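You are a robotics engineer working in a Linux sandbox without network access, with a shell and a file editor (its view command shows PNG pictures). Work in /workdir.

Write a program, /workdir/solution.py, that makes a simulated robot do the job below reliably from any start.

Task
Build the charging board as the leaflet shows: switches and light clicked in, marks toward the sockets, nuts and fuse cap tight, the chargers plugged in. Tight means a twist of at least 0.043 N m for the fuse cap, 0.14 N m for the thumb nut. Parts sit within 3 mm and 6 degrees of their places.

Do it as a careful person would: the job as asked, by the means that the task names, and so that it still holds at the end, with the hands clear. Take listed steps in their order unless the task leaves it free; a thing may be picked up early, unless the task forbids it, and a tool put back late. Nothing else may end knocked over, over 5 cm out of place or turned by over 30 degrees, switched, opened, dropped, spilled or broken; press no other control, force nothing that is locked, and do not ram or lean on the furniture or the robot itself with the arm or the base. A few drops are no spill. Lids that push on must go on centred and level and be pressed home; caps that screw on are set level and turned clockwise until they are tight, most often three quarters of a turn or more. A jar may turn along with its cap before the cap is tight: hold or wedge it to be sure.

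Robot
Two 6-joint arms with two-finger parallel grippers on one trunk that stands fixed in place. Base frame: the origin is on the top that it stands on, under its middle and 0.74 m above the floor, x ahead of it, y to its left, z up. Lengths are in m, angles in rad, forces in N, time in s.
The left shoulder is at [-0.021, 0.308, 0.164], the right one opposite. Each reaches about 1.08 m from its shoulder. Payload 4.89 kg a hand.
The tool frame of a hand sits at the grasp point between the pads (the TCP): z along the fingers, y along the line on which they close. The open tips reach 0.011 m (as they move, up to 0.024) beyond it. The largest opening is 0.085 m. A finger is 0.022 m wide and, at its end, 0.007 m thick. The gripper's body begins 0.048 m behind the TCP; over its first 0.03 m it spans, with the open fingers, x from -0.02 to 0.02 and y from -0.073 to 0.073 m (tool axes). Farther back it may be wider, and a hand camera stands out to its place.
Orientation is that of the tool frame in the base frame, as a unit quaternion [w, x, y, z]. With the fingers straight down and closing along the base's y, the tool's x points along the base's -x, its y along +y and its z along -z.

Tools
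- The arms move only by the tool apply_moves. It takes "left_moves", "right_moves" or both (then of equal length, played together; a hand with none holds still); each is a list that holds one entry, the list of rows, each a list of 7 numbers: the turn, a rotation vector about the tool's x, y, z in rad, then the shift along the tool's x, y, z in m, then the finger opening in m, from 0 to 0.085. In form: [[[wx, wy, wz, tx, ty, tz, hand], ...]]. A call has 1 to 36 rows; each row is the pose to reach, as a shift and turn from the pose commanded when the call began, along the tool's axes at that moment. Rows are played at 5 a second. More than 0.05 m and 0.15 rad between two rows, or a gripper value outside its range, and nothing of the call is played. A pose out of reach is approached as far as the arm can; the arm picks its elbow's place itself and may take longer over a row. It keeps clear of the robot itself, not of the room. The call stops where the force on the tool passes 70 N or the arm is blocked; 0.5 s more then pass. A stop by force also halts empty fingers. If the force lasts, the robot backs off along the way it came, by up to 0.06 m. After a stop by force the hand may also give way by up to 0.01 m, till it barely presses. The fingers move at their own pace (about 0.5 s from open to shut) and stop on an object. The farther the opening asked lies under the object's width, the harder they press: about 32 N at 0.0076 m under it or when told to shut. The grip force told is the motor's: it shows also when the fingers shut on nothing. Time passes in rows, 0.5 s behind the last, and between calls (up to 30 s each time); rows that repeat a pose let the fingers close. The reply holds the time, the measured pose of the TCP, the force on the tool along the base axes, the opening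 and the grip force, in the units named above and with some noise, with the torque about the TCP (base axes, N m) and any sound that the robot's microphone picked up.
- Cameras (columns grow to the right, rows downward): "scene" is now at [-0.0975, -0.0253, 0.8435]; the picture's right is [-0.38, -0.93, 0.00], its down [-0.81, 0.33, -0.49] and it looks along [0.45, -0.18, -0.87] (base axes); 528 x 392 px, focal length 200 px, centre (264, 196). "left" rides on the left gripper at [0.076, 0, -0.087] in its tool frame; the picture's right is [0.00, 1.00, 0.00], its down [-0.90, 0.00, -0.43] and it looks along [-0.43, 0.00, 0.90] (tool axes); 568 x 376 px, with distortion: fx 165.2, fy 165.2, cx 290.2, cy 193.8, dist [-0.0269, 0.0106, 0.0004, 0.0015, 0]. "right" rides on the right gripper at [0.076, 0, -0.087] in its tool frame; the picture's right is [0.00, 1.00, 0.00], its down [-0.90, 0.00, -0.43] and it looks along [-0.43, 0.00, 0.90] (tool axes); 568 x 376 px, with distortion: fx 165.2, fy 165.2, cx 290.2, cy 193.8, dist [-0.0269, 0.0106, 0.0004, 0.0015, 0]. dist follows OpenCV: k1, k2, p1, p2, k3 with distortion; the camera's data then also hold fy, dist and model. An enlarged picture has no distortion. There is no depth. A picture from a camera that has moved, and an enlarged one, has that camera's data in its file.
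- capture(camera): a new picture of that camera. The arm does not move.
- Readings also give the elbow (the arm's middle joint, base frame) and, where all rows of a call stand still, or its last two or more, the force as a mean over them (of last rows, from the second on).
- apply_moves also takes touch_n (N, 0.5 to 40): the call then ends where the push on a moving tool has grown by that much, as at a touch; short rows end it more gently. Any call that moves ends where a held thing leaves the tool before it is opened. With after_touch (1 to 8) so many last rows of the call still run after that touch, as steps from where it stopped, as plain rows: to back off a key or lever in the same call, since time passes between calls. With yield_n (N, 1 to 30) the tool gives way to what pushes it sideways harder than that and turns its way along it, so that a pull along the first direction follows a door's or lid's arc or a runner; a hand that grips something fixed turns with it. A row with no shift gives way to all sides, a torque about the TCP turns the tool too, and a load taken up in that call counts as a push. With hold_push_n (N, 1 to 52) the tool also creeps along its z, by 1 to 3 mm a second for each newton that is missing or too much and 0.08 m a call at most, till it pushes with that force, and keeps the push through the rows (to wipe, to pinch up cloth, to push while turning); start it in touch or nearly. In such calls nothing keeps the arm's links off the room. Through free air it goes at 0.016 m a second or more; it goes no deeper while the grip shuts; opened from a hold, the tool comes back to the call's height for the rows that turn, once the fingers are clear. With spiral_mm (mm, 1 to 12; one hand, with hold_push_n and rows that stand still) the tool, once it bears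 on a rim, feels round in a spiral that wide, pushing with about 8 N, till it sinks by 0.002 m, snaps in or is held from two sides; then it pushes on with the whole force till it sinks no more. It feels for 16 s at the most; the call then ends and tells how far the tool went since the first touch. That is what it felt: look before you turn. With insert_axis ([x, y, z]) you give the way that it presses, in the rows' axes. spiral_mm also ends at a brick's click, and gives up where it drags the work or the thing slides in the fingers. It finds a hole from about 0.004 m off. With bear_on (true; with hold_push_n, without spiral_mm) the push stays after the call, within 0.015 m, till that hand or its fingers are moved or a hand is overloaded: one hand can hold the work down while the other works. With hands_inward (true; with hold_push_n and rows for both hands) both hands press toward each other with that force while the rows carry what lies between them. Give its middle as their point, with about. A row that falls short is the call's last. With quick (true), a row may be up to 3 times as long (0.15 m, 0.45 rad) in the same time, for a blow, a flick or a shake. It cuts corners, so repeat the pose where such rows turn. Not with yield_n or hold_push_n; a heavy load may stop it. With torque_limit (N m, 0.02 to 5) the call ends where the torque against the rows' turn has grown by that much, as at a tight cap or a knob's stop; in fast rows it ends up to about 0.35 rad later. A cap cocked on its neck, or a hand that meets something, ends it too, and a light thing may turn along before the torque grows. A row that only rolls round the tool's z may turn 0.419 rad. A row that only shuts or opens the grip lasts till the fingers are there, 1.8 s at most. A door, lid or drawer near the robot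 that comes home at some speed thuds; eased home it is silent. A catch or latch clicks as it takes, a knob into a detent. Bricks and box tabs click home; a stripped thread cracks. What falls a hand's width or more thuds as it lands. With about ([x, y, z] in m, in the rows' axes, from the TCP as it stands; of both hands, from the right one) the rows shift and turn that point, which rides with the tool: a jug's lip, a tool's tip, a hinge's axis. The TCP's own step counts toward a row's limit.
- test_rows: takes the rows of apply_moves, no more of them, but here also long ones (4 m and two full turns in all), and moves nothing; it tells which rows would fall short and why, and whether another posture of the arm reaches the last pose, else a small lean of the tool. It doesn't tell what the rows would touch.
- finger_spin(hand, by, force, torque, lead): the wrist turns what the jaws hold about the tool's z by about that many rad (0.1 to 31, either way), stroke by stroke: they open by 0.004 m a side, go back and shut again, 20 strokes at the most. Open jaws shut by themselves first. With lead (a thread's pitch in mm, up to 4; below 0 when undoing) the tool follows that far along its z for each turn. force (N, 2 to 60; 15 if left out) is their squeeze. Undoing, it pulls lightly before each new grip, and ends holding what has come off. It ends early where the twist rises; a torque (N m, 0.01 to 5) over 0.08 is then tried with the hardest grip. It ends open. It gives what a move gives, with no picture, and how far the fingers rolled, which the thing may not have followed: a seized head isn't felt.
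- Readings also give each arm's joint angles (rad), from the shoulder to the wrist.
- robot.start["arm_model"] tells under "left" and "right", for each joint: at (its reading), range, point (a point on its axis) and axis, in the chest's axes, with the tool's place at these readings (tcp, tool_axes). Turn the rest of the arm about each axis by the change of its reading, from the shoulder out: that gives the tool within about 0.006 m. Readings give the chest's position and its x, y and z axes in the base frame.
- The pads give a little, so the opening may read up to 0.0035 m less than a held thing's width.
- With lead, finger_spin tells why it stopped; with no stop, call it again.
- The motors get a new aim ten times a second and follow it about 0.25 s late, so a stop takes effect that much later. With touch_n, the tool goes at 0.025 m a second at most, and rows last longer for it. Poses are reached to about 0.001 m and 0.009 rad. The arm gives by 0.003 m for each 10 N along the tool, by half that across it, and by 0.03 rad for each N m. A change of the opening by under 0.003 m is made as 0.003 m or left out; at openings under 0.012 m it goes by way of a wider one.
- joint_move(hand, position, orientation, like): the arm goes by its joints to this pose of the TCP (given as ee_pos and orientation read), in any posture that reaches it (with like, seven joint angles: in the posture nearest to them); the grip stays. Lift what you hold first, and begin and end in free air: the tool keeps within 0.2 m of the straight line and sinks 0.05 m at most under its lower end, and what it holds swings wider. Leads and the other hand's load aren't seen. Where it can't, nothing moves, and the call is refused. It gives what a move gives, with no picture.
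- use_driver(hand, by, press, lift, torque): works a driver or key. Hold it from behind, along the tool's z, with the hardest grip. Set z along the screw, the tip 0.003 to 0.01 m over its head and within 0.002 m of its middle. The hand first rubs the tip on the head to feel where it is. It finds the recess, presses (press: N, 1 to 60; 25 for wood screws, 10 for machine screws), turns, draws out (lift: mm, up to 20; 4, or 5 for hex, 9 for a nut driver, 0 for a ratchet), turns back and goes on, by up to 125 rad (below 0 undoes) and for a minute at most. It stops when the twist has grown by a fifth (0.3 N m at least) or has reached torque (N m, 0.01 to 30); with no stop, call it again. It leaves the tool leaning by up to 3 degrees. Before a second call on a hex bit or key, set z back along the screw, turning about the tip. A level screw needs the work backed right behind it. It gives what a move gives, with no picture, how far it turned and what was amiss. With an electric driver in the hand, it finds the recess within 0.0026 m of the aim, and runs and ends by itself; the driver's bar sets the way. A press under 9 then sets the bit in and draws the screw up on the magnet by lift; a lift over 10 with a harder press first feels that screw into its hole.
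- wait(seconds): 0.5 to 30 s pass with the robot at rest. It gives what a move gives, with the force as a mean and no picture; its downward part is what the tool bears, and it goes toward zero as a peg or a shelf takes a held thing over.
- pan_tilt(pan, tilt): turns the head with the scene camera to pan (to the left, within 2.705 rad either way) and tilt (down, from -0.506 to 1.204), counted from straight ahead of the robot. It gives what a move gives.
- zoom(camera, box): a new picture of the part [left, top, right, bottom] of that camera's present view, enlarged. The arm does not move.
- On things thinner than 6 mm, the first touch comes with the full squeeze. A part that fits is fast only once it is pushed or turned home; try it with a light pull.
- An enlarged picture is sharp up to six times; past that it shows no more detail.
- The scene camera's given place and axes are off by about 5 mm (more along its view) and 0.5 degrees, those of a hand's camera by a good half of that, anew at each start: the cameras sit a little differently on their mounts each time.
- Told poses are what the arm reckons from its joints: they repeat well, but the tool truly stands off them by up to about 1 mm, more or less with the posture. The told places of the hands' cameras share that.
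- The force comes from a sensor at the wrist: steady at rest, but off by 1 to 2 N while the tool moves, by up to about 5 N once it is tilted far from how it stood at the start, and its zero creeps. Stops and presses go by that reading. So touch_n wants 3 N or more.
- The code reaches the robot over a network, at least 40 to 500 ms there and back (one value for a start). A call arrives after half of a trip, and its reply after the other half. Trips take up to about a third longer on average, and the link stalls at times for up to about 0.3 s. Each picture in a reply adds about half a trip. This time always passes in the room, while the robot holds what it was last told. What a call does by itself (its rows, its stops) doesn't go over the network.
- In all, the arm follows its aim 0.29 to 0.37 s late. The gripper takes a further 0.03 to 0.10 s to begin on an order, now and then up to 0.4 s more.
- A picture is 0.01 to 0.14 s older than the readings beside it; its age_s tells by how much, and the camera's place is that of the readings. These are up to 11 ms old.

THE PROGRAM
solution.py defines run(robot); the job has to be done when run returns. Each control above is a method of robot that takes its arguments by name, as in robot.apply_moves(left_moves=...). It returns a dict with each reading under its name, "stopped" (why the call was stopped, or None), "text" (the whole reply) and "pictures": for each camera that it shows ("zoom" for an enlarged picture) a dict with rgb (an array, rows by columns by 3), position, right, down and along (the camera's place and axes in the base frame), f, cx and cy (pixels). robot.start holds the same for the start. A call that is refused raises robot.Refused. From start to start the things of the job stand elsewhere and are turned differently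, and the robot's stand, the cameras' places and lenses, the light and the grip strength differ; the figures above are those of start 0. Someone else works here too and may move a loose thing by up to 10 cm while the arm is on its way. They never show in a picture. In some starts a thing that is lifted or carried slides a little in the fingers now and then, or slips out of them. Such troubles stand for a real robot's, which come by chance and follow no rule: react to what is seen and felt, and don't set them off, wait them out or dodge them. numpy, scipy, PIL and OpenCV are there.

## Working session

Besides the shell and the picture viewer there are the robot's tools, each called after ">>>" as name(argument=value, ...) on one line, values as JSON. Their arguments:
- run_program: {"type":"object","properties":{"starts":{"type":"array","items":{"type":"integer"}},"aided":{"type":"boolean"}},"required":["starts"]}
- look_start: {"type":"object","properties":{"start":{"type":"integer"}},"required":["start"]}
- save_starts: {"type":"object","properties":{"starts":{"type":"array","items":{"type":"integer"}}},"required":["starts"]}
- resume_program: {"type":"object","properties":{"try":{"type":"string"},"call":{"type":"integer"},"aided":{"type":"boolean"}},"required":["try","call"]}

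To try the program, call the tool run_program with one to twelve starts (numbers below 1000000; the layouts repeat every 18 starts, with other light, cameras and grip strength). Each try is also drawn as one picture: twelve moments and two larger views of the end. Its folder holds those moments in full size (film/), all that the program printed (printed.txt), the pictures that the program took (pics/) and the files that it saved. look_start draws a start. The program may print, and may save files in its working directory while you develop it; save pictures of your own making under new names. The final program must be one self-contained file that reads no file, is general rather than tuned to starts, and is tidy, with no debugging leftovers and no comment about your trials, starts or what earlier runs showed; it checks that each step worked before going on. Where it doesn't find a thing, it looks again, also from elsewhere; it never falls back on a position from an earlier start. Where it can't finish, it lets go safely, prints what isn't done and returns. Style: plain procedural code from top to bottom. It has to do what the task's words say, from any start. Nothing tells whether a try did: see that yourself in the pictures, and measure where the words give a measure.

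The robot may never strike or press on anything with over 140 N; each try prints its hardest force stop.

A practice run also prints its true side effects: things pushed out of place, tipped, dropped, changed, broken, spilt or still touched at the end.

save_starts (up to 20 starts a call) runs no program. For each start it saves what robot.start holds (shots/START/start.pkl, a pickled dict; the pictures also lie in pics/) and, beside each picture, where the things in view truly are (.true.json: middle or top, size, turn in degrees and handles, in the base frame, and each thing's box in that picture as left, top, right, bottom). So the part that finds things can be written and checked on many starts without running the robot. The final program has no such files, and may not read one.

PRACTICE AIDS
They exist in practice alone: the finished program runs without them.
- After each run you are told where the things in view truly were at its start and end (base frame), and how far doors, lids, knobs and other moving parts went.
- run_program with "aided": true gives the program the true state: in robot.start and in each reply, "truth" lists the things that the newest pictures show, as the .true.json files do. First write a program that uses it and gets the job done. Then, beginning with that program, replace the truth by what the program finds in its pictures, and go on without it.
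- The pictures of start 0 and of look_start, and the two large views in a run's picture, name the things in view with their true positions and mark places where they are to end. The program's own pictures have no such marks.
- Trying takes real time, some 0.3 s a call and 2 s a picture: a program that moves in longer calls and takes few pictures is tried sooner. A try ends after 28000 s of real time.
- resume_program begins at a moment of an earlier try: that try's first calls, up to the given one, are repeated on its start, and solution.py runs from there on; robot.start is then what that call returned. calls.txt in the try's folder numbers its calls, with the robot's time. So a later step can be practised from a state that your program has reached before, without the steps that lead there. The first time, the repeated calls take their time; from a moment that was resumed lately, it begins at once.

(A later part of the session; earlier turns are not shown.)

```bash
cd /workdir && wc -l src/*.py dev/*.py && cat build.sh && cat src/10_poses.py src/20_models.py
```

```text
    65 src/10_poses.py
   144 src/20_models.py
   197 src/40_arm.py
   259 src/45_motion.py
   285 src/50_vision.py
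   259 src/55_finding.py
   124 src/60_survey.py
   136 src/65_looking.py
   199 src/70_planning.py
   123 src/75_handling.py
    66 src/80_fitting.py
    55 src/90_run.py
   142 dev/debug.py
    22 dev/e1.py
     6 dev/e2.py
    55 dev/e3.py
    26 dev/e4.py
    22 dev/e5.py
     3 dev/e6.py
    12 dev/e7.py
     7 dev/ed.py
    20 dev/meas.py
    92 dev/meas2.py
    43 dev/meas3.py
    48 dev/off.py
   198 dev/v0.py
   113 dev/xlib.py
  2721 total
#!/bin/bash
# build.sh            -> final solution.py ; build.sh dev/a.py dev/b.py -> dev build with these appended
cd /workdir; cat src/*.py "$@" > solution.py; python -m py_compile solution.py && wc -l solution.py
"""Build the charging board of the leaflet: sockets, switches, light, cover, nuts, fuse, cap and chargers.

Things are found by matching small solid models to the pictures. A part that lies wrongly, or where
no upright grip reaches it, is first set down upright on a free spot (a charger in the wooden rack).
It is then taken from above, lined up with its place in the hand's own picture, and pushed or
screwed home. Poses are 4 x 4 matrices in the base frame.
"""
import re
from itertools import product

import cv2
import numpy as np
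from scipy.sparse.csgraph import dijkstra
from scipy.spatial import ConvexHull
from scipy.spatial.transform import Rotation

PI = np.pi
EX, EY, EZ = np.eye(3)
MM = 0.001


# ---------------------------------------------------------------- poses

def turn(vector):
    """Rotation matrix of a rotation vector."""
    return cv2.Rodrigues(np.asarray(vector, float))[0]


def turn_vector(matrix):
    return Rotation.from_matrix(matrix[:3, :3]).as_rotvec()


def pose(place=(0, 0, 0), rotation=None):
    T = np.eye(4)
    T[:3, 3] = place
    if rotation is not None:
        T[:3, :3] = rotation
    return T


def shift(x, y, z):
    return pose((x, y, z))


def spin(axis, angle):
    return pose(rotation=turn(axis * angle))


def inverse(T):
    return pose(-T[:3, :3].T @ T[:3, 3], T[:3, :3].T)


def carry(T, points):
    return np.asarray(points) @ T[:3, :3].T + T[:3, 3]


def nudged(T, change):
    """T shifted by change[:3] and turned about its own origin by change[3:], in the outer axes."""
    return pose(T[:3, 3] + change[:3], turn(change[3:]) @ T[:3, :3])


def apart(A, B):
    """Distance and angle between two poses."""
    cosine = (np.trace(A[:3, :3].T @ B[:3, :3]) - 1) / 2
    return np.linalg.norm(A[:3, 3] - B[:3, 3]), np.arccos(np.clip(cosine, -1, 1))


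# ---------------------------------------------------------------- shapes of the things (mm)

# Colours, and how dark and how light each may look beside the table (natural logarithm).
GREY, WHITE, BLACK, GLOSS, SHADE, WINDOW, BRASS, DULL, RED, ORANGE, BROWN, WALL, WOOD, GROOVE, STEEL = range(15)
PALETTE = np.array([(85, 90, 93), (184, 185, 182), (29, 29, 30), (40, 40, 41), (93, 92, 83), (57, 59, 62), (127, 97, 47), (51, 39, 17),
                    (147, 42, 37), (161, 89, 32), (90, 59, 42), (52, 32, 21), (137, 108, 71), (74, 57, 38), (127, 127, 121)], np.float32)
DARKEST = np.array([-0.08, 0.5, -2.5, -2.5, -0.5, -0.7, -1.2, -1.5, -0.6, -0.4, -0.6, -1.5, -0.6, -1.0, -0.2], np.float32)
LIGHTEST = np.array([0.06, 0.95, -0.5, 0.15, 0.35, 0.0, 0.45, -0.3, -0.1, 0.15, -0.1, -0.3, 0.35, -0.1, 0.9], np.float32)
FILM = 0.02
FEET, BASE_TOP, COVER_TOP, RACK_TOP = 0.002, 0.036, 0.008, 0.03
COLUMNS = (-60, 0, 60, 120)
STUDS = ((-159, 4), (159, -4))
HOLDER = (-115, 33)


def block(x, y, width, depth, z0, z1, corner=0.0, edge=0.0):
    """Corner points of a box, with its upright edges (corner) or all its edges (edge) rounded."""
    radius = max(corner, edge)
    arc = np.linspace(0, PI / 2, 5 if radius > 1.5 else 3 if radius else 1)
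    points = []
    for lean in arc if edge else [0.0]:
        r = radius - edge * (1 - np.cos(lean))
        inset = edge * (1 - np.sin(lean))
        for sx, sy, z in ((sx, sy, z) for sx in (-1, 1) for sy in (-1, 1) for z in (z0 + inset, z1 - inset)):
            points += [(x + sx * (width / 2 - radius + r * np.cos(a)), y + sy * (depth / 2 - radius + r * np.sin(a)), z)
                       for a in arc]
    return np.array(points) * MM


def drum(x, y, *rings):
    """Points of an upright body of revolution; each ring is (diameter, height)."""
    angles = np.arange(24) * PI / 12
    return np.array([(x + d / 2 * np.cos(a), y + d / 2 * np.sin(a), z) for d, z in rings for a in angles]) * MM


def patch(x, y, width, depth, z):
    return block(x, y, width, depth, z, z + FILM)


def spot(x, y, diameter, z):
    return drum(x, y, (diameter, z), (diameter, z + FILM))


def slanted(points):
    """Tips what lies above a switch's frame to the slope of its rocker."""
    return points - np.outer((points[:, 2] > 31 * MM) * points[:, 1] * 0.097, EZ)


def shape(solids, spacing=1.5):
    """A model made of convex solids (points, colour): their faces, and samples along their edges."""
    model = {"planes": [], "colours": [], "points": [], "bounds": [], "boxes": []}
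    samples = []
    for points, colour in solids:
        hull = ConvexHull(points)
        normals = hull.equations[:, :3]
        middle, half = (points.max(0) + points.min(0)) / 2, np.ptp(points, axis=0) / 2
        model["planes"].append(hull.equations[np.unique(hull.equations.round(5), axis=0, return_index=True)[1]])
        model["colours"].append(colour)
        model["points"].append(points[hull.vertices])
        model["bounds"].append((middle, np.linalg.norm(points - middle, axis=1).max()))
        if half.min() > 0.8 * MM and colour != WINDOW:
            circular = np.linalg.norm((points - middle)[:, :2], axis=1).max() < 1.01 * half[:2].min()
            model["boxes"].append((pose(middle), half, half[0] if circular else 0.0))
        for i, neighbours in enumerate(hull.neighbors):
            for k, j in enumerate(neighbours):
                bend = normals[i] @ normals[j]
                if j < i or bend > 0.9999:
                    continue
                a, b = points[np.delete(hull.simplices[i], k)]
                length = np.linalg.norm(b - a)
                count = int(length / (spacing * MM) + 0.7)
                samples += [(*(a + (b - a) * (n + 0.5) / count), *((b - a) / length), *normals[i], *normals[j], bend < 0.75)
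                            for n in range(count)]
    model["edges"] = np.array(samples)
    model["hull"] = np.vstack(model["points"])[ConvexHull(np.vstack(model["points"])).vertices]
    model["middle"] = (model["hull"].max(0) + model["hull"].min(0)) / 2
    model["radius"] = np.linalg.norm(model["hull"] - model["middle"], axis=1).max()
    return model


def openings(socket, extra, z0, z1):
    """The pockets of the base, or the windows of the cover."""
    holes = [block(x, 33, socket, socket, z0, z1) for x in COLUMNS]
    holes += [block(x, -37, 22 + extra, 38 + extra, z0, z1) for x in COLUMNS]
    return holes + [block(-112, -37, 34 + extra, 38 + extra, z0, z1), drum(-157, -45, (13.9 + extra, z0), (13.9 + extra, z1))]


def switch_shape(width, rocker, mark):
    return shape([(block(0, 0, width, 38, 0, 18, edge=0.8), BLACK), (block(0, 0, width, 38, 18, 30, edge=0.8), WHITE),
                  (slanted(block(0, 0, width - 4.3, 29.8, 29, 32.6)), rocker),
                  (slanted(block(0, 9.7, 10.1, 5.6, 32.6, 32.7)), mark)], 1.0)


def charger_shape(colour, sheen):
    """A charger; the sheen on its rounded edges makes it look that much smaller."""
    pins = [block(0, 11.1, 3.8, 7.8, -22.2, 0), block(11.1, -11.1, 6, 3.8, -17.4, 0), block(-11.1, -11.1, 6, 3.8, -17.4, 0)]
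    port = [(patch(0, -7.5, 13.6, 6.6, 34), STEEL), (patch(0, -7.5, 11.6, 4.6, 34 + FILM), BLACK)]
    return shape([(block(0, 0, 42 - sheen, 44 - sheen, sheen / 2, 34 - sheen / 2, edge=4), colour)] + port + [(pin, BRASS) for pin in pins], 1.0)


def leaflet_shape():
    lean = spin(EX, np.arctan2(262, 147))
    model = shape([(carry(lean, block(0, 150, 424, 300, -1, 0)), WHITE)], 5.0)
    model["boxes"] = [(lean @ shift(0, 0.15, -0.01), np.array([0.217, 0.157, 0.015]), 0.0),
                      (shift(0, 0.17, 0.13), np.array([0.217, 0.035, 0.13]), 0.0)]
    return model


MODELS = {
    "base": shape([(block(0, 0, 350, 136, 2, 36, corner=6), WHITE), (drum(*HOLDER, (15.9, 36), (15.9, 49)), BLACK)]
                  + [(drum(x, y, (5.9, 36), (5.9, 53), (4, 54)), BRASS) for x, y in STUDS]
                  + [(hole, SHADE) for hole in openings(50.8, 0.8, 36, 36 + FILM)], 2.0),
    "cover": shape([(block(0, 0, 350, 136, 0, 8, corner=6), BROWN), (block(23.5, -4.5, 221, 12, 8, 21), BROWN),
                    (patch(23.5, -4.5, 220.7, 11.3, 21), WHITE)] + [(spot(x, y, 7.6, 8), BLACK) for x, y in STUDS]
                   + [(hole, WINDOW) for hole in openings(45.2, 1.2, 0, 8 + FILM) + [drum(*HOLDER, (17.4, 0), (17.4, 8 + FILM))]], 2.0),
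    "leaflet": leaflet_shape(),
    "rack": shape([(block(0, y, 260, 10, 0, 30, edge=0.8), WOOD) for y in (-23, 23)]
                  + [(block(0, y, 259, 2 * FILM, 4.5, 29.4), GROOVE) for y in (-18, 18)] + [(block(0, 0, 260, 36, 0, 4.5), GROOVE)], 2.0),
    "stand": shape([(block(0, 0, 40, 40, 0, 13, corner=1.2), WOOD)], 1.0),
    "socket": shape([(block(0, 0, 50, 50, 0, 18, corner=3), BLACK), (block(0, 0, 44.1, 44.1, 18, 30, corner=2.5), WHITE),
                     (patch(0, 11.1, 4.7, 8.7, 30), BLACK), (patch(11.1, -11.1, 7, 4.7, 30), BLACK),
                     (patch(-11.1, -11.1, 7, 4.7, 30), BLACK)], 1.0),
    "main switch": switch_shape(34, RED, WHITE),
    "small switch": switch_shape(22, WHITE, RED),
    "pilot light": shape([(drum(0, 0, (11.7, 0), (13.6, 1), (13.6, 23.8)), BLACK),
                          (drum(0, 0, (13.8, 23.8), (13.8, 31.8), (7.7, 34.9)), ORANGE)], 1.0),
    "thumb nut": shape([(drum(0, 0, (16, 0), (16, 6.5)), DULL), (drum(0, 0, (22, 6.5), (22, 17)), DULL),
                        (spot(0, 0, 21.9, 17), BRASS), (spot(0, 0, 7.7, 17 + FILM), DULL)], 1.0),
    "fuse": shape([(drum(0, 0, (5.5, 0), (5.5, 25)), STEEL)], 0.7),
    "fuse cap": shape([(drum(0, 0, (24, 0), (24, 16.8), (20, 19)), BLACK)], 1.0),
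    "white charger": charger_shape(WHITE, 0),
    "black charger": charger_shape(BLACK, 0.8),
}
COUNTS = {"base": 1, "cover": 1, "leaflet": 1, "rack": 1, "stand": 1, "socket": 4, "main switch": 1, "small switch": 4,
          "pilot light": 1, "thumb nut": 2, "fuse": 1, "fuse cap": 1, "white charger": 2, "black charger": 2}
LARGE = ("leaflet", "cover", "base", "rack")
ROUND = ("pilot light", "thumb nut", "fuse", "fuse cap")
CHARGERS = ("white charger", "black charger")
FURNITURE = LARGE + ("stand",)
LYING = CHARGERS + ("small switch", "pilot light")

state = {}
```

```bash
cd /workdir && cat src/40_arm.py src/45_motion.py
```

```text
# ---------------------------------------------------------------- the arms and what they must keep clear of
# A posture is (heading, reach, height, pitch, bend, roll): the first joint, the TCP's place in the arm's plane,
# the wrist's pitch in that plane, and the last two joints. The left arm is the mirror image of the right one.

HANDS = ("left", "right")
MIRROR = {"left": np.array([1.0, -1, 1]), "right": np.ones(3)}
FOOT = np.array([0.06, -0.42, 0.0])
SHOULDER = FOOT + 0.164 * EZ
UPPER, FORE, OFFSET, WRIST, TOOL = 0.425, 0.392, 0.134, 0.1, 0.2421
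WIDEST = 0.085
PACE = np.array([2.4, 4.5, 4.5, 1.4, 1.4, 1.4])
MAST = [(shift(0, 0, 0.02), np.array([0.051, 0.051, 0.02]), 0.051),
        (shift(0, 0, 0.06), np.array([0.045, 0.035, 0.03]), 0.02),
        (shift(-0.028, 0, 0.097), np.array([0.096, 0.026, 0.011]), 0.0),
        (shift(-0.087, 0, 0.45) @ spin(EY, -0.204), np.array([0.02, 0.02, 0.36]), 0.02),
        (shift(-0.14, 0, 0.85), np.array([0.1, 0.1, 0.08]), 0.1)]
MAST += [(pose(FOOT * MIRROR[hand] + 0.02 * EZ), np.array([0.077, 0.077, 0.02]), 0.077) for hand in HANDS]


def other(hand):
    return HANDS[hand == "left"]


def tip_reach(opening):
    """How far the finger tips stand beyond the TCP."""
    return np.sqrt(0.0575 ** 2 - (opening / 2 - 0.0055) ** 2) - 0.033


def postures(hand, tools):
    """The postures that give these tool poses."""
    tools = np.reshape(tools, (-1, 4, 4))
    place, x, z = (tools[:, :3, k] * MIRROR[hand] for k in (3, 0, 2))
    wrist = place - TOOL * z - FOOT
    spread = np.maximum(np.hypot(wrist[:, 0], wrist[:, 1]), OFFSET)
    heading = (np.arctan2(wrist[:, 1], wrist[:, 0]) - np.arcsin(OFFSET / spread) + PI) % (2 * PI) - PI
    out = np.stack([np.cos(heading), np.sin(heading), 0 * heading], axis=1)
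    pitch = np.arctan2(-np.sum(z * out, axis=1), -z[:, 2])
    bend = np.arccos(np.clip(np.sum(z * np.cross(EZ, out), axis=1), -1, 1))
    zero = np.outer(np.sin(pitch), EZ) - np.cos(pitch)[:, None] * out
    roll = np.arctan2(np.sum(x * np.cross(z, zero), axis=1), np.sum(x * zero, axis=1))
    return np.stack([heading, np.sum((place - FOOT) * out, axis=1), place[:, 2], pitch, bend, roll], axis=1)


def arm(hand, postures_):
    """For each posture: the tool's pose, the links as capsules (start, end, radius), and whether the joints allow it."""
    heading, reach, height, pitch, bend, roll = np.reshape(postures_, (-1, 6)).T[:, :, None]
    out = np.cos(heading) * EX + np.sin(heading) * EY
    side = np.cross(EZ, out)
    ahead = np.cos(pitch) * out - np.sin(pitch) * EZ
    z = np.cos(bend) * side - np.sin(bend) * (np.sin(pitch) * out + np.cos(pitch) * EZ)
    x = -np.cos(roll) * ahead - np.sin(roll) * np.cross(z, ahead)
    place = FOOT + reach * out + (OFFSET + TOOL * np.cos(bend)) * side + height * EZ
    wrist = place - TOOL * z
    knee = wrist - WRIST * ahead - OFFSET * side
    far, high = np.sum((knee - SHOULDER) * out, axis=1, keepdims=True), (knee - SHOULDER)[:, 2:]
    fold = np.arccos(np.clip((far ** 2 + high ** 2 - UPPER ** 2 - FORE ** 2) / (2 * UPPER * FORE), -1, 1))
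    lift = np.arctan2(far, high) - np.arctan2(FORE * np.sin(fold), UPPER + FORE * np.cos(fold))
    elbow = SHOULDER + UPPER * (np.sin(lift) * out + np.cos(lift) * EZ)
    joints = np.hstack([heading, lift, fold, lift + fold - pitch, bend, roll, far + WRIST * np.cos(pitch)])
    allowed = np.all((joints > (-2.92, -1.6, 0.25, -1.1, 0.35, -3.02, 0.07)) & (joints < (2.92, 1.9, 2.8, 4.7, 2.8, 3.02, 2)), axis=1)
    links = [(FOOT + 0 * out, SHOULDER + 0.02 * EZ + 0 * out, 0.064),
             (SHOULDER + 0.04 * side, SHOULDER + 0.158 * side, 0.062),
             (SHOULDER + 0.138 * side, elbow + 0.138 * side, 0.052),
             (elbow + 0.02 * side, elbow + 0.15 * side, 0.062),
             (elbow + 0.007 * side, knee + 0.007 * side, 0.042),
             (knee - 0.013 * side, knee + 0.127 * side, 0.042),
             (wrist - 0.11 * ahead, wrist + 0.01 * ahead, 0.042),
             (wrist - 0.02 * z, wrist + 0.1 * z, 0.042)]
    mirror = MIRROR[hand]
    x, z = x * mirror, z * mirror
    tools = np.tile(np.eye(4), (len(x), 1, 1))
    tools[:, :3] = np.stack([x, np.cross(z, x), z, place * mirror], axis=2)
    return tools, [(a * mirror, b * mirror, radius) for a, b, radius in links], allowed


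def effort(a, b):
    """About how many seconds an arm needs between postures."""
    return np.linalg.norm((a - b) * PACE, axis=-1)


def hand_balls(opening):
    """The gripper as balls (x, y, z, radius) in the tool frame."""
    tip, y = tip_reach(opening), opening / 2
    lever = np.array([0.057 + 0.1 * opening, -0.062 - 0.29 * opening])
    knuckle = np.array([y + 0.025, tip - 0.048])
    finger = [(x, y + 0.0035, tip - z, 0.0035) for x in (-0.0075, -0.0025, 0.0025, 0.0075) for z in (0.0035, 0.009, 0.016, 0.024, 0.032)]
    finger += [(x, y + d, tip, 0.0) for x in (-0.011, 0.011) for d in (0, 0.007)]
    finger += [(x, y + 0.009, tip - z, 0.004) for x in (-0.004, 0.004) for z in (0.01, 0.018, 0.027)]
    finger += [(x, y + 0.01, tip - 0.044, 0.009) for x in (-0.009, 0.009)]
    finger += [(x, 0.5 * y + 0.011, 0.5 * tip - 0.061, 0.009) for x in (-0.012, 0.012)]
    finger += [(x, *(knuckle + (lever - knuckle) * k), 0.0085) for x in (-0.007, 0.007) for k in (0, 0.33, 0.67, 1)]
    finger += [(0, 0.012, -0.067, 0.02), (0, 0.024, -0.085, 0.021)]
    body = [(0, 0, -0.122, 0.041), (0.026, 0, -0.108, 0.013), (0.082, 0, -0.098, 0.021), (0.055, 0, -0.112, 0.012),
            (-0.041, 0, -0.095, 0.022), (-0.041, 0, -0.112, 0.022)]
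    return np.vstack([finger, np.array(finger) * (1, -1, 1, 1), body])


def load_balls(kind, grip):
    """A held thing as balls in the tool frame; grip is its pose in that frame."""
    balls = []
    for frame, half, _ in MODELS[kind]["boxes"]:
        radius = min(half.min(), 0.004)
        step = 0.02 if kind in LARGE else 0.014
        axes = [np.linspace(radius - h, h - radius, int(2 * (h - radius) / step) + 2) for h in half]
        points = np.unique(np.stack(np.meshgrid(*axes), axis=-1).reshape(-1, 3), axis=0)
        balls += [(*point, radius) for point in carry(grip @ frame, points)]
    return np.array(balls)


def boxes_of(things):
    """Boxes (frame, half size, corner radius) round these things."""
    return [(thing["T"] @ frame, half, corner) for thing in things for frame, half, corner in MODELS[thing["kind"]]["boxes"]]


def all_but(*skipped):
    return [thing for thing in state["things"] if not any(thing is o for o in skipped)]


def box_gaps(balls, boxes, within=0.04):
    """For each set of balls (set, ball, 4), its least gap to the boxes, up to within."""
    gaps = np.full(len(balls), within)
    if not len(boxes) or not len(balls):
        return gaps
    frames, halves = np.array([box[0] for box in boxes]), np.array([box[1] for box in boxes])
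    extents = np.einsum("nij,nj->ni", np.abs(frames[:, :3, :3]), halves) + within
    lows, highs = frames[:, :3, 3] - extents, frames[:, :3, 3] + extents
    low, high = balls[..., :3] - balls[..., 3:], balls[..., :3] + balls[..., 3:]
    near = np.all((low.min(1)[:, None] < highs) & (high.max(1)[:, None] > lows), axis=2)
    for k in np.flatnonzero(near.any(0)):
        sets = np.flatnonzero(near[:, k])
        i, j = np.nonzero(low[sets, :, 2] < highs[k, 2])
        chosen, corner = balls[sets[i], j], boxes[k][2]
        q = np.abs((chosen[:, :3] - frames[k, :3, 3]) @ frames[k, :3, :3]) - halves[k] + (corner, corner, 0)
        flat = np.hypot(np.maximum(q[:, 0], 0), np.maximum(q[:, 1], 0)) + np.minimum(q[:, :2].max(1), 0) - corner
        gap = np.hypot(np.maximum(flat, 0), np.maximum(q[:, 2], 0)) + np.minimum(np.maximum(flat, q[:, 2]), 0)
        np.minimum.at(gaps, sets[i], gap - chosen[:, 3])
    return gaps


def capsule_gaps(balls, capsules):
    """For each set of balls, its least gap to the capsules (one for all sets, or one for each)."""
    gaps = np.full(max([len(balls)] + [len(a) for a, _, _ in capsules]), np.inf)
    for a, b, radius in capsules:
        axis, offset = (b - a)[:, None], balls[..., :3] - a[:, None]
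        along = np.clip(np.sum(offset * axis, axis=2) / np.sum(axis * axis, axis=2), 0, 1)
        gaps = np.minimum(gaps, (np.linalg.norm(offset - along[..., None] * axis, axis=2) - balls[..., 3]).min(1) - radius)
    return gaps


def placed(tools, balls):
    """Balls of the tool frame, for each tool pose."""
    points = np.einsum("nij,kj->nki", tools[:, :3, :3], balls[:, :3]) + tools[:, None, :3, 3]
    return np.concatenate([points, np.broadcast_to(balls[None, :, 3:], (*points.shape[:2], 1))], axis=2)


def link_balls(links):
    balls = []
    for a, b, radius in links:
        for k in np.linspace(0, 1, int(np.linalg.norm(b[0] - a[0]) / (0.7 * radius)) + 2):
            balls.append(np.hstack([a + (b - a) * k, np.full((len(a), 1), radius)]))
    return np.stack(balls, axis=1)


def whole_arm(hand, postures_):
    """An arm with its empty hand, as capsules."""
    tools, links, _ = arm(hand, postures_)
    ends = [((0, 0, -0.1), (0, 0, -0.03), 0.045), ((0, -0.05, -0.06), (0, 0.05, -0.06), 0.045),
            ((0, -0.04, -0.005), (0, 0.04, -0.005), 0.03), ((-0.04, 0, -0.1), (0.08, 0, -0.1), 0.028)]
    return links + [(tools[:, :3] @ (*a, 1), tools[:, :3] @ (*b, 1), radius) for a, b, radius in ends]


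def slack(hand, postures_, balls, boxes, beside, margin, wary=0.027):
    """By how much each posture keeps more than the needed room; below zero it is not to be taken.

    The balls of the hand and its load keep margin from the table and the boxes, and wary from the arms.
    The links keep a fixed room from all that, from the wall and the mast, and from the capsules beside.
    Postures that the robot has turned down are shunned.
    """
    postures_ = np.reshape(postures_, (-1, 6))
    result = np.full(len(postures_), -1.0)
    allowed = np.flatnonzero(arm(hand, postures_)[2])
    for first in range(0, len(allowed), 300):
        chosen = allowed[first:first + 300]
        tools, links, _ = arm(hand, postures_[chosen])
        fingers, upper, lower = placed(tools, balls), link_balls(links[1:4]), link_balls(links[4:])
        limbs = np.concatenate([upper, lower], axis=1)
        gaps = [box_gaps(fingers, boxes) - margin, (fingers[..., 2] - fingers[..., 3]).min(1) - margin,
                box_gaps(fingers, state["room"]) - 0.02, box_gaps(fingers, MAST) - 0.004,
                (capsule_gaps(fingers, links[:3] + beside) - wary) / 4, capsule_gaps(fingers, links[4:6]) - 0.02,
                box_gaps(limbs, boxes) - max(margin, 0.012), (limbs[..., 2] - limbs[..., 3]).min(1) - 0.012,
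                box_gaps(limbs, state["room"]) - 0.02, box_gaps(limbs, MAST) - 0.018, capsule_gaps(limbs, beside) - 0.025,
                capsule_gaps(lower, links[:2]) - 0.034, capsule_gaps(link_balls(links[6:]), links[2:3]) - 0.036]
        gaps += [0.1 * (effort(postures_[chosen], barred) - 0.12) for barred in state["barred"][hand]]
        result[chosen] = np.min(gaps, axis=0)
    return result


# ---------------------------------------------------------------- moving

CRUISE = 0.072
ROOM = 0.012


def note_reply(reply):
    """Keep the newest readings, and move what the hands hold along with them."""
    state["reply"] = {**state["reply"], "stopped": None, **reply}
    for hand in HANDS:
        if hand + "_ee_pos" in reply:
            w, x, y, z = reply[hand + "_orientation"]
            note_tool(hand, pose(reply[hand + "_ee_pos"], Rotation.from_quat([x, y, z, w]).as_matrix()))
    return state["reply"]


def note_tool(hand, T):
    state["tool"][hand] = T
    if hand in state["held"]:
        state["held"][hand]["T"] = T @ state["held"][hand]["grip"]


def call(control, **arguments):
    return note_reply(getattr(state["robot"], control)(**arguments))


def tool(hand):
    return state["tool"][hand]


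def posture(hand):
    return postures(hand, tool(hand))[0]


def gap(hand):
    """The measured opening of the fingers."""
    return float(np.clip(state["reply"][hand + "_opening"], 0, WIDEST))


def raised(T, height):
    return shift(0, 0, height) @ T


def line(A, B, step=0.02, swing=0.1):
    """Poses on the straight way from A to B."""
    change = np.concatenate([B[:3, 3] - A[:3, 3], turn_vector(B @ inverse(A))])
    count = int(max(np.linalg.norm(change[:3]) / step, np.linalg.norm(change[3:]) / swing)) + 1
    return [nudged(A, change * (k + 1) / count) for k in range(count)]


def rows_to(hand, tools):
    """Rows for these poses; their turns run on past a half turn without a jump."""
    rows = [np.zeros(7)]
    for step in inverse(tool(hand)) @ np.array(tools):
        short = turn_vector(step)
        long = short * (1 - 2 * PI / max(np.linalg.norm(short), 1e-9))
        nearer = min((short, long), key=lambda vector: np.linalg.norm(vector - rows[-1][:3]))
        rows.append(np.array([*nearer, *step[:3, 3], state["opening"][hand]]))
    return np.array(rows[1:])


def play(hand, tools, opening=None, **options):
    """Lead the tool through these poses; gives why it was stopped, or None."""
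    if opening is not None:
        state["opening"][hand] = float(np.clip(opening, 0, WIDEST))
    stopped = None
    while len(tools) and not stopped:
        tools = line(tool(hand), tools[0], 0.047, 0.14) + tools[1:]
        rows = rows_to(hand, tools[:36])
        jumps = np.flatnonzero(np.linalg.norm(np.diff(rows[:, :3], axis=0), axis=1) > 0.148)
        rows = rows[:jumps[0] + 1] if len(jumps) else rows
        stopped = call("apply_moves", **{hand + "_moves": [rows.tolist()]}, **options)["stopped"]
        if not options and apart(tool(hand), tools[len(rows) - 1])[0] > 0.015:
            stopped = stopped or "it fell short"
        tools = tools[len(rows):]
    return stopped


def accepted(hand, tools):
    """Ask the robot whether it can lead the tool through these poses, and bar a posture that it turns down."""
    tools = tools[::-len(tools) // 36][::-1]
    found = re.search(r"\(row (\d+)", call("test_rows", **{hand + "_moves": [rows_to(hand, tools).tolist()]})["text"])
    if found:
        state["barred"][hand].append(postures(hand, tools[int(found[1]) - 1])[0])
    return not found


def set_fingers(hand, opening):
    """Open or shut the fingers where they stand."""
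    play(hand, [tool(hand)], opening)


def stump(hand):
    """The part of an arm that cannot get out of the way, as capsules."""
    return arm(hand, np.zeros(6))[1][:1]


def transit_slack(hand, postures_, balls, boxes, beside):
    """Like slack, for postures on the way: these keep more room, and the hand stays above loose things."""
    tools = arm(hand, postures_)[0]
    lowest = (tools[:, 2, :3] @ balls[:, :3].T + tools[:, 2, 3:] - balls[:, 3]).min(1)
    return np.minimum(slack(hand, postures_, balls, boxes, beside, ROOM), (lowest - state["cruise"]) / 4)


def between(a, b, step=0.05):
    """Postures on the straight way from a to b."""
    count = int(np.abs((b - a) * PACE).max() / step) + 1
    return a + (b - a) * np.arange(1, count + 1)[:, None] / count


def find_way(start, goal, room):
    """The corners of a short way between two postures on which room(postures) is not negative, or None.

    Near its ends the way may be as cramped as they are.
    """
    def free(a, b):
        way = between(a, b)
        needed = np.min([min(room_, 0) * np.clip(1.5 - np.abs((way - end) * PACE).max(1) / 0.4, 0, 1.05)
                         for end, room_ in zip((start, goal), ends)], axis=0)
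        return all(np.all(room(way[::-stride]) >= needed[::-stride]) for stride in (6, 1))

    ends = room(np.array([start, goal]))
    if ends[1] < -0.009:
        return None
    if free(start, goal):
        return [start, goal]
    random = np.random.default_rng(0)
    for spread in (0.3, 1.0, 2.0):
        nodes = start + (goal - start) * np.clip(random.uniform(-0.3, 1.3, (400, 1)), 0, 1)
        nodes += random.normal(size=(400, 6)) * spread * (0.3, 0.15, 0, 0.3, 0.3, 0.5) * random.uniform(size=(400, 1))
        nodes[:, 2] += random.uniform(0, 0.15 + 0.15 * spread, 400)
        nodes = np.vstack([start, goal, nodes[room(nodes) > 0.005][:100]])
        costs = effort(nodes[:, None], nodes) + 0.2
        checked = set()
        for _ in range(250):
            lengths, before = dijkstra(costs, indices=0, return_predecessors=True)
            if np.isinf(lengths[1]):
                break
            way = [1]
            while way[0]:
                way.insert(0, before[way[0]])
            for leg in zip(way, way[1:]):
                if leg not in checked and not free(*nodes[list(leg)]):
                    costs[leg] = costs[leg[::-1]] = np.inf
                    break
                checked.add(leg)
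            else:
                return list(nodes[way])
    return None


def way_rows(hand, corners):
    """Tool poses along a way, as far apart as rows may be, with a rest at each corner."""
    rows = []
    for a, b in zip(corners, corners[1:]):
        tools = arm(hand, np.vstack([a, between(a, b, 0.02)]))[0]
        steps = [max(np.array(apart(A, B)) / (0.044, 0.13)) for A, B in zip(tools, tools[1:])]
        covered = np.concatenate([[0], np.cumsum(steps)])
        shares = np.interp(np.linspace(0, covered[-1], int(covered[-1]) + 2)[1:], covered, np.linspace(0, 1, len(covered)))
        leg = list(arm(hand, a + (b - a) * shares[:, None])[0])
        rows += leg + leg[-1:]
    return rows


def rise(hand, low, room):
    """The lowest pose straight above low from which the hand can travel."""
    tops = [raised(low, height) for height in np.arange(0, 0.25, 0.01)]
    gaps = room(postures(hand, tops))
    return tops[np.argmax(np.minimum(gaps, 0.0005))]


def perches(hand):
    """Postures in which an idle arm can wait, the nearest first."""
    now = posture(hand)
    grid = np.array([(heading, reach, height, 0, PI / 2, np.clip(now[5], -2.8, 2.8)) for heading in np.arange(-2.8, 2.81, 0.2)
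                     for reach in (0.25, 0.4, 0.55, 0.7) for height in (0.35, 0.5)])
    grid = grid[slack(hand, grid, hand_balls(WIDEST), boxes_of(state["things"]), whole_arm(other(hand), posture(other(hand))), 0.03) > 0]
    return grid[np.argsort(effort(grid, now))]


def make_room(hand, tools):
    """Move this arm, if need be, out of the way of the other one, which is to pass through these poses."""
    swept = link_balls(whole_arm(other(hand), postures(other(hand), tools))).reshape(1, -1, 4)
    if capsule_gaps(swept, whole_arm(hand, posture(hand))[1:])[0] > 0.035:
        return True
    choices = perches(hand)
    gaps = capsule_gaps(swept, whole_arm(hand, choices)[1:])
    order = np.argsort(effort(choices, posture(hand)) + 80 * np.maximum(0.1 - gaps, 0))
    return any(perch(hand, choices[k]) for k in order[gaps[order] > 0.025][:6])


def back_off(hand):
    """Draw an arm away from the other one's side."""
    choices = perches(hand)
    away = arm(hand, choices)[0][:, 1, 3] * -MIRROR[hand][1]
    any(perch(hand, choices[k]) for k in np.argsort(effort(choices, posture(hand)) + 30 * np.maximum(0.35 - away, 0))[:6])


def route(hand, goal, beside):
    """Tool poses from here straight up and across, to the lowest pose over goal that is fit for travel; or None."""
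    load = state["held"].get(hand)
    balls = np.vstack([hand_balls(gap(hand)), load_balls(load["kind"], load["grip"])]) if load else hand_balls(max(gap(hand), state["opening"][hand]))
    boxes = boxes_of(all_but(load))

    def room(postures_):
        return transit_slack(hand, postures_, balls, boxes, beside)

    here = tool(hand)
    first, last = rise(hand, here, room), rise(hand, goal, room)
    corners = find_way(*postures(hand, [first, last]), room)
    if corners is None:
        return None
    up = line(here, first) + [first] if apart(here, first)[0] > 0.002 else []
    return up + way_rows(hand, corners)


def follow(hand, tools, opening=None):
    stopped = play(hand, tools, opening)
    distance, angle = apart(tool(hand), tools[-1])
    if stopped or distance > 0.01 or angle > 0.06:
        raise RuntimeError(f"the {hand} arm did not arrive: {stopped or 'it fell short'}")


def perch(hand, goal):
    """Move an idle arm to a posture, round the other arm as it stands; tells whether there was a way."""
    tools = route(hand, arm(hand, goal)[0][0], whole_arm(other(hand), posture(other(hand))))
    if not tools or not accepted(hand, tools):
        return False
    follow(hand, tools)
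    return True


def travel(hand, goal, least=0.0):
    """Bring the tool over goal, at least so high; the other arm makes room for that, and for the way down."""
    for _ in range(4):
        tools = route(hand, raised(goal, least), stump(other(hand)))
        down = line(tools[-1], goal, 0.03) if tools else []
        if not tools or any(effort(postures(hand, down), barred).min() < 0.05 for barred in state["barred"][hand]):
            break
        if not make_room(other(hand), tools + down):
            back_off(hand)
        elif accepted(hand, tools + down):
            state["busy"] = hand
            return follow(hand, tools)
    state["barred"][hand].append(postures(hand, goal)[0])
    raise RuntimeError(f"the {hand} arm finds no way")


def lower(hand, goal, touch=5.0):
    """Go level till over goal, then gently down to it or to a touch; gives how far above it the tool ended."""
    over = raised(goal, max(tool(hand)[2, 3] - goal[2, 3], 0))
    play(hand, line(tool(hand), over) + line(over, goal) + [goal], touch_n=touch)
    return tool(hand)[2, 3] - goal[2, 3]


def lift(hand, height):
    follow(hand, line(tool(hand), raised(tool(hand), height)))
```

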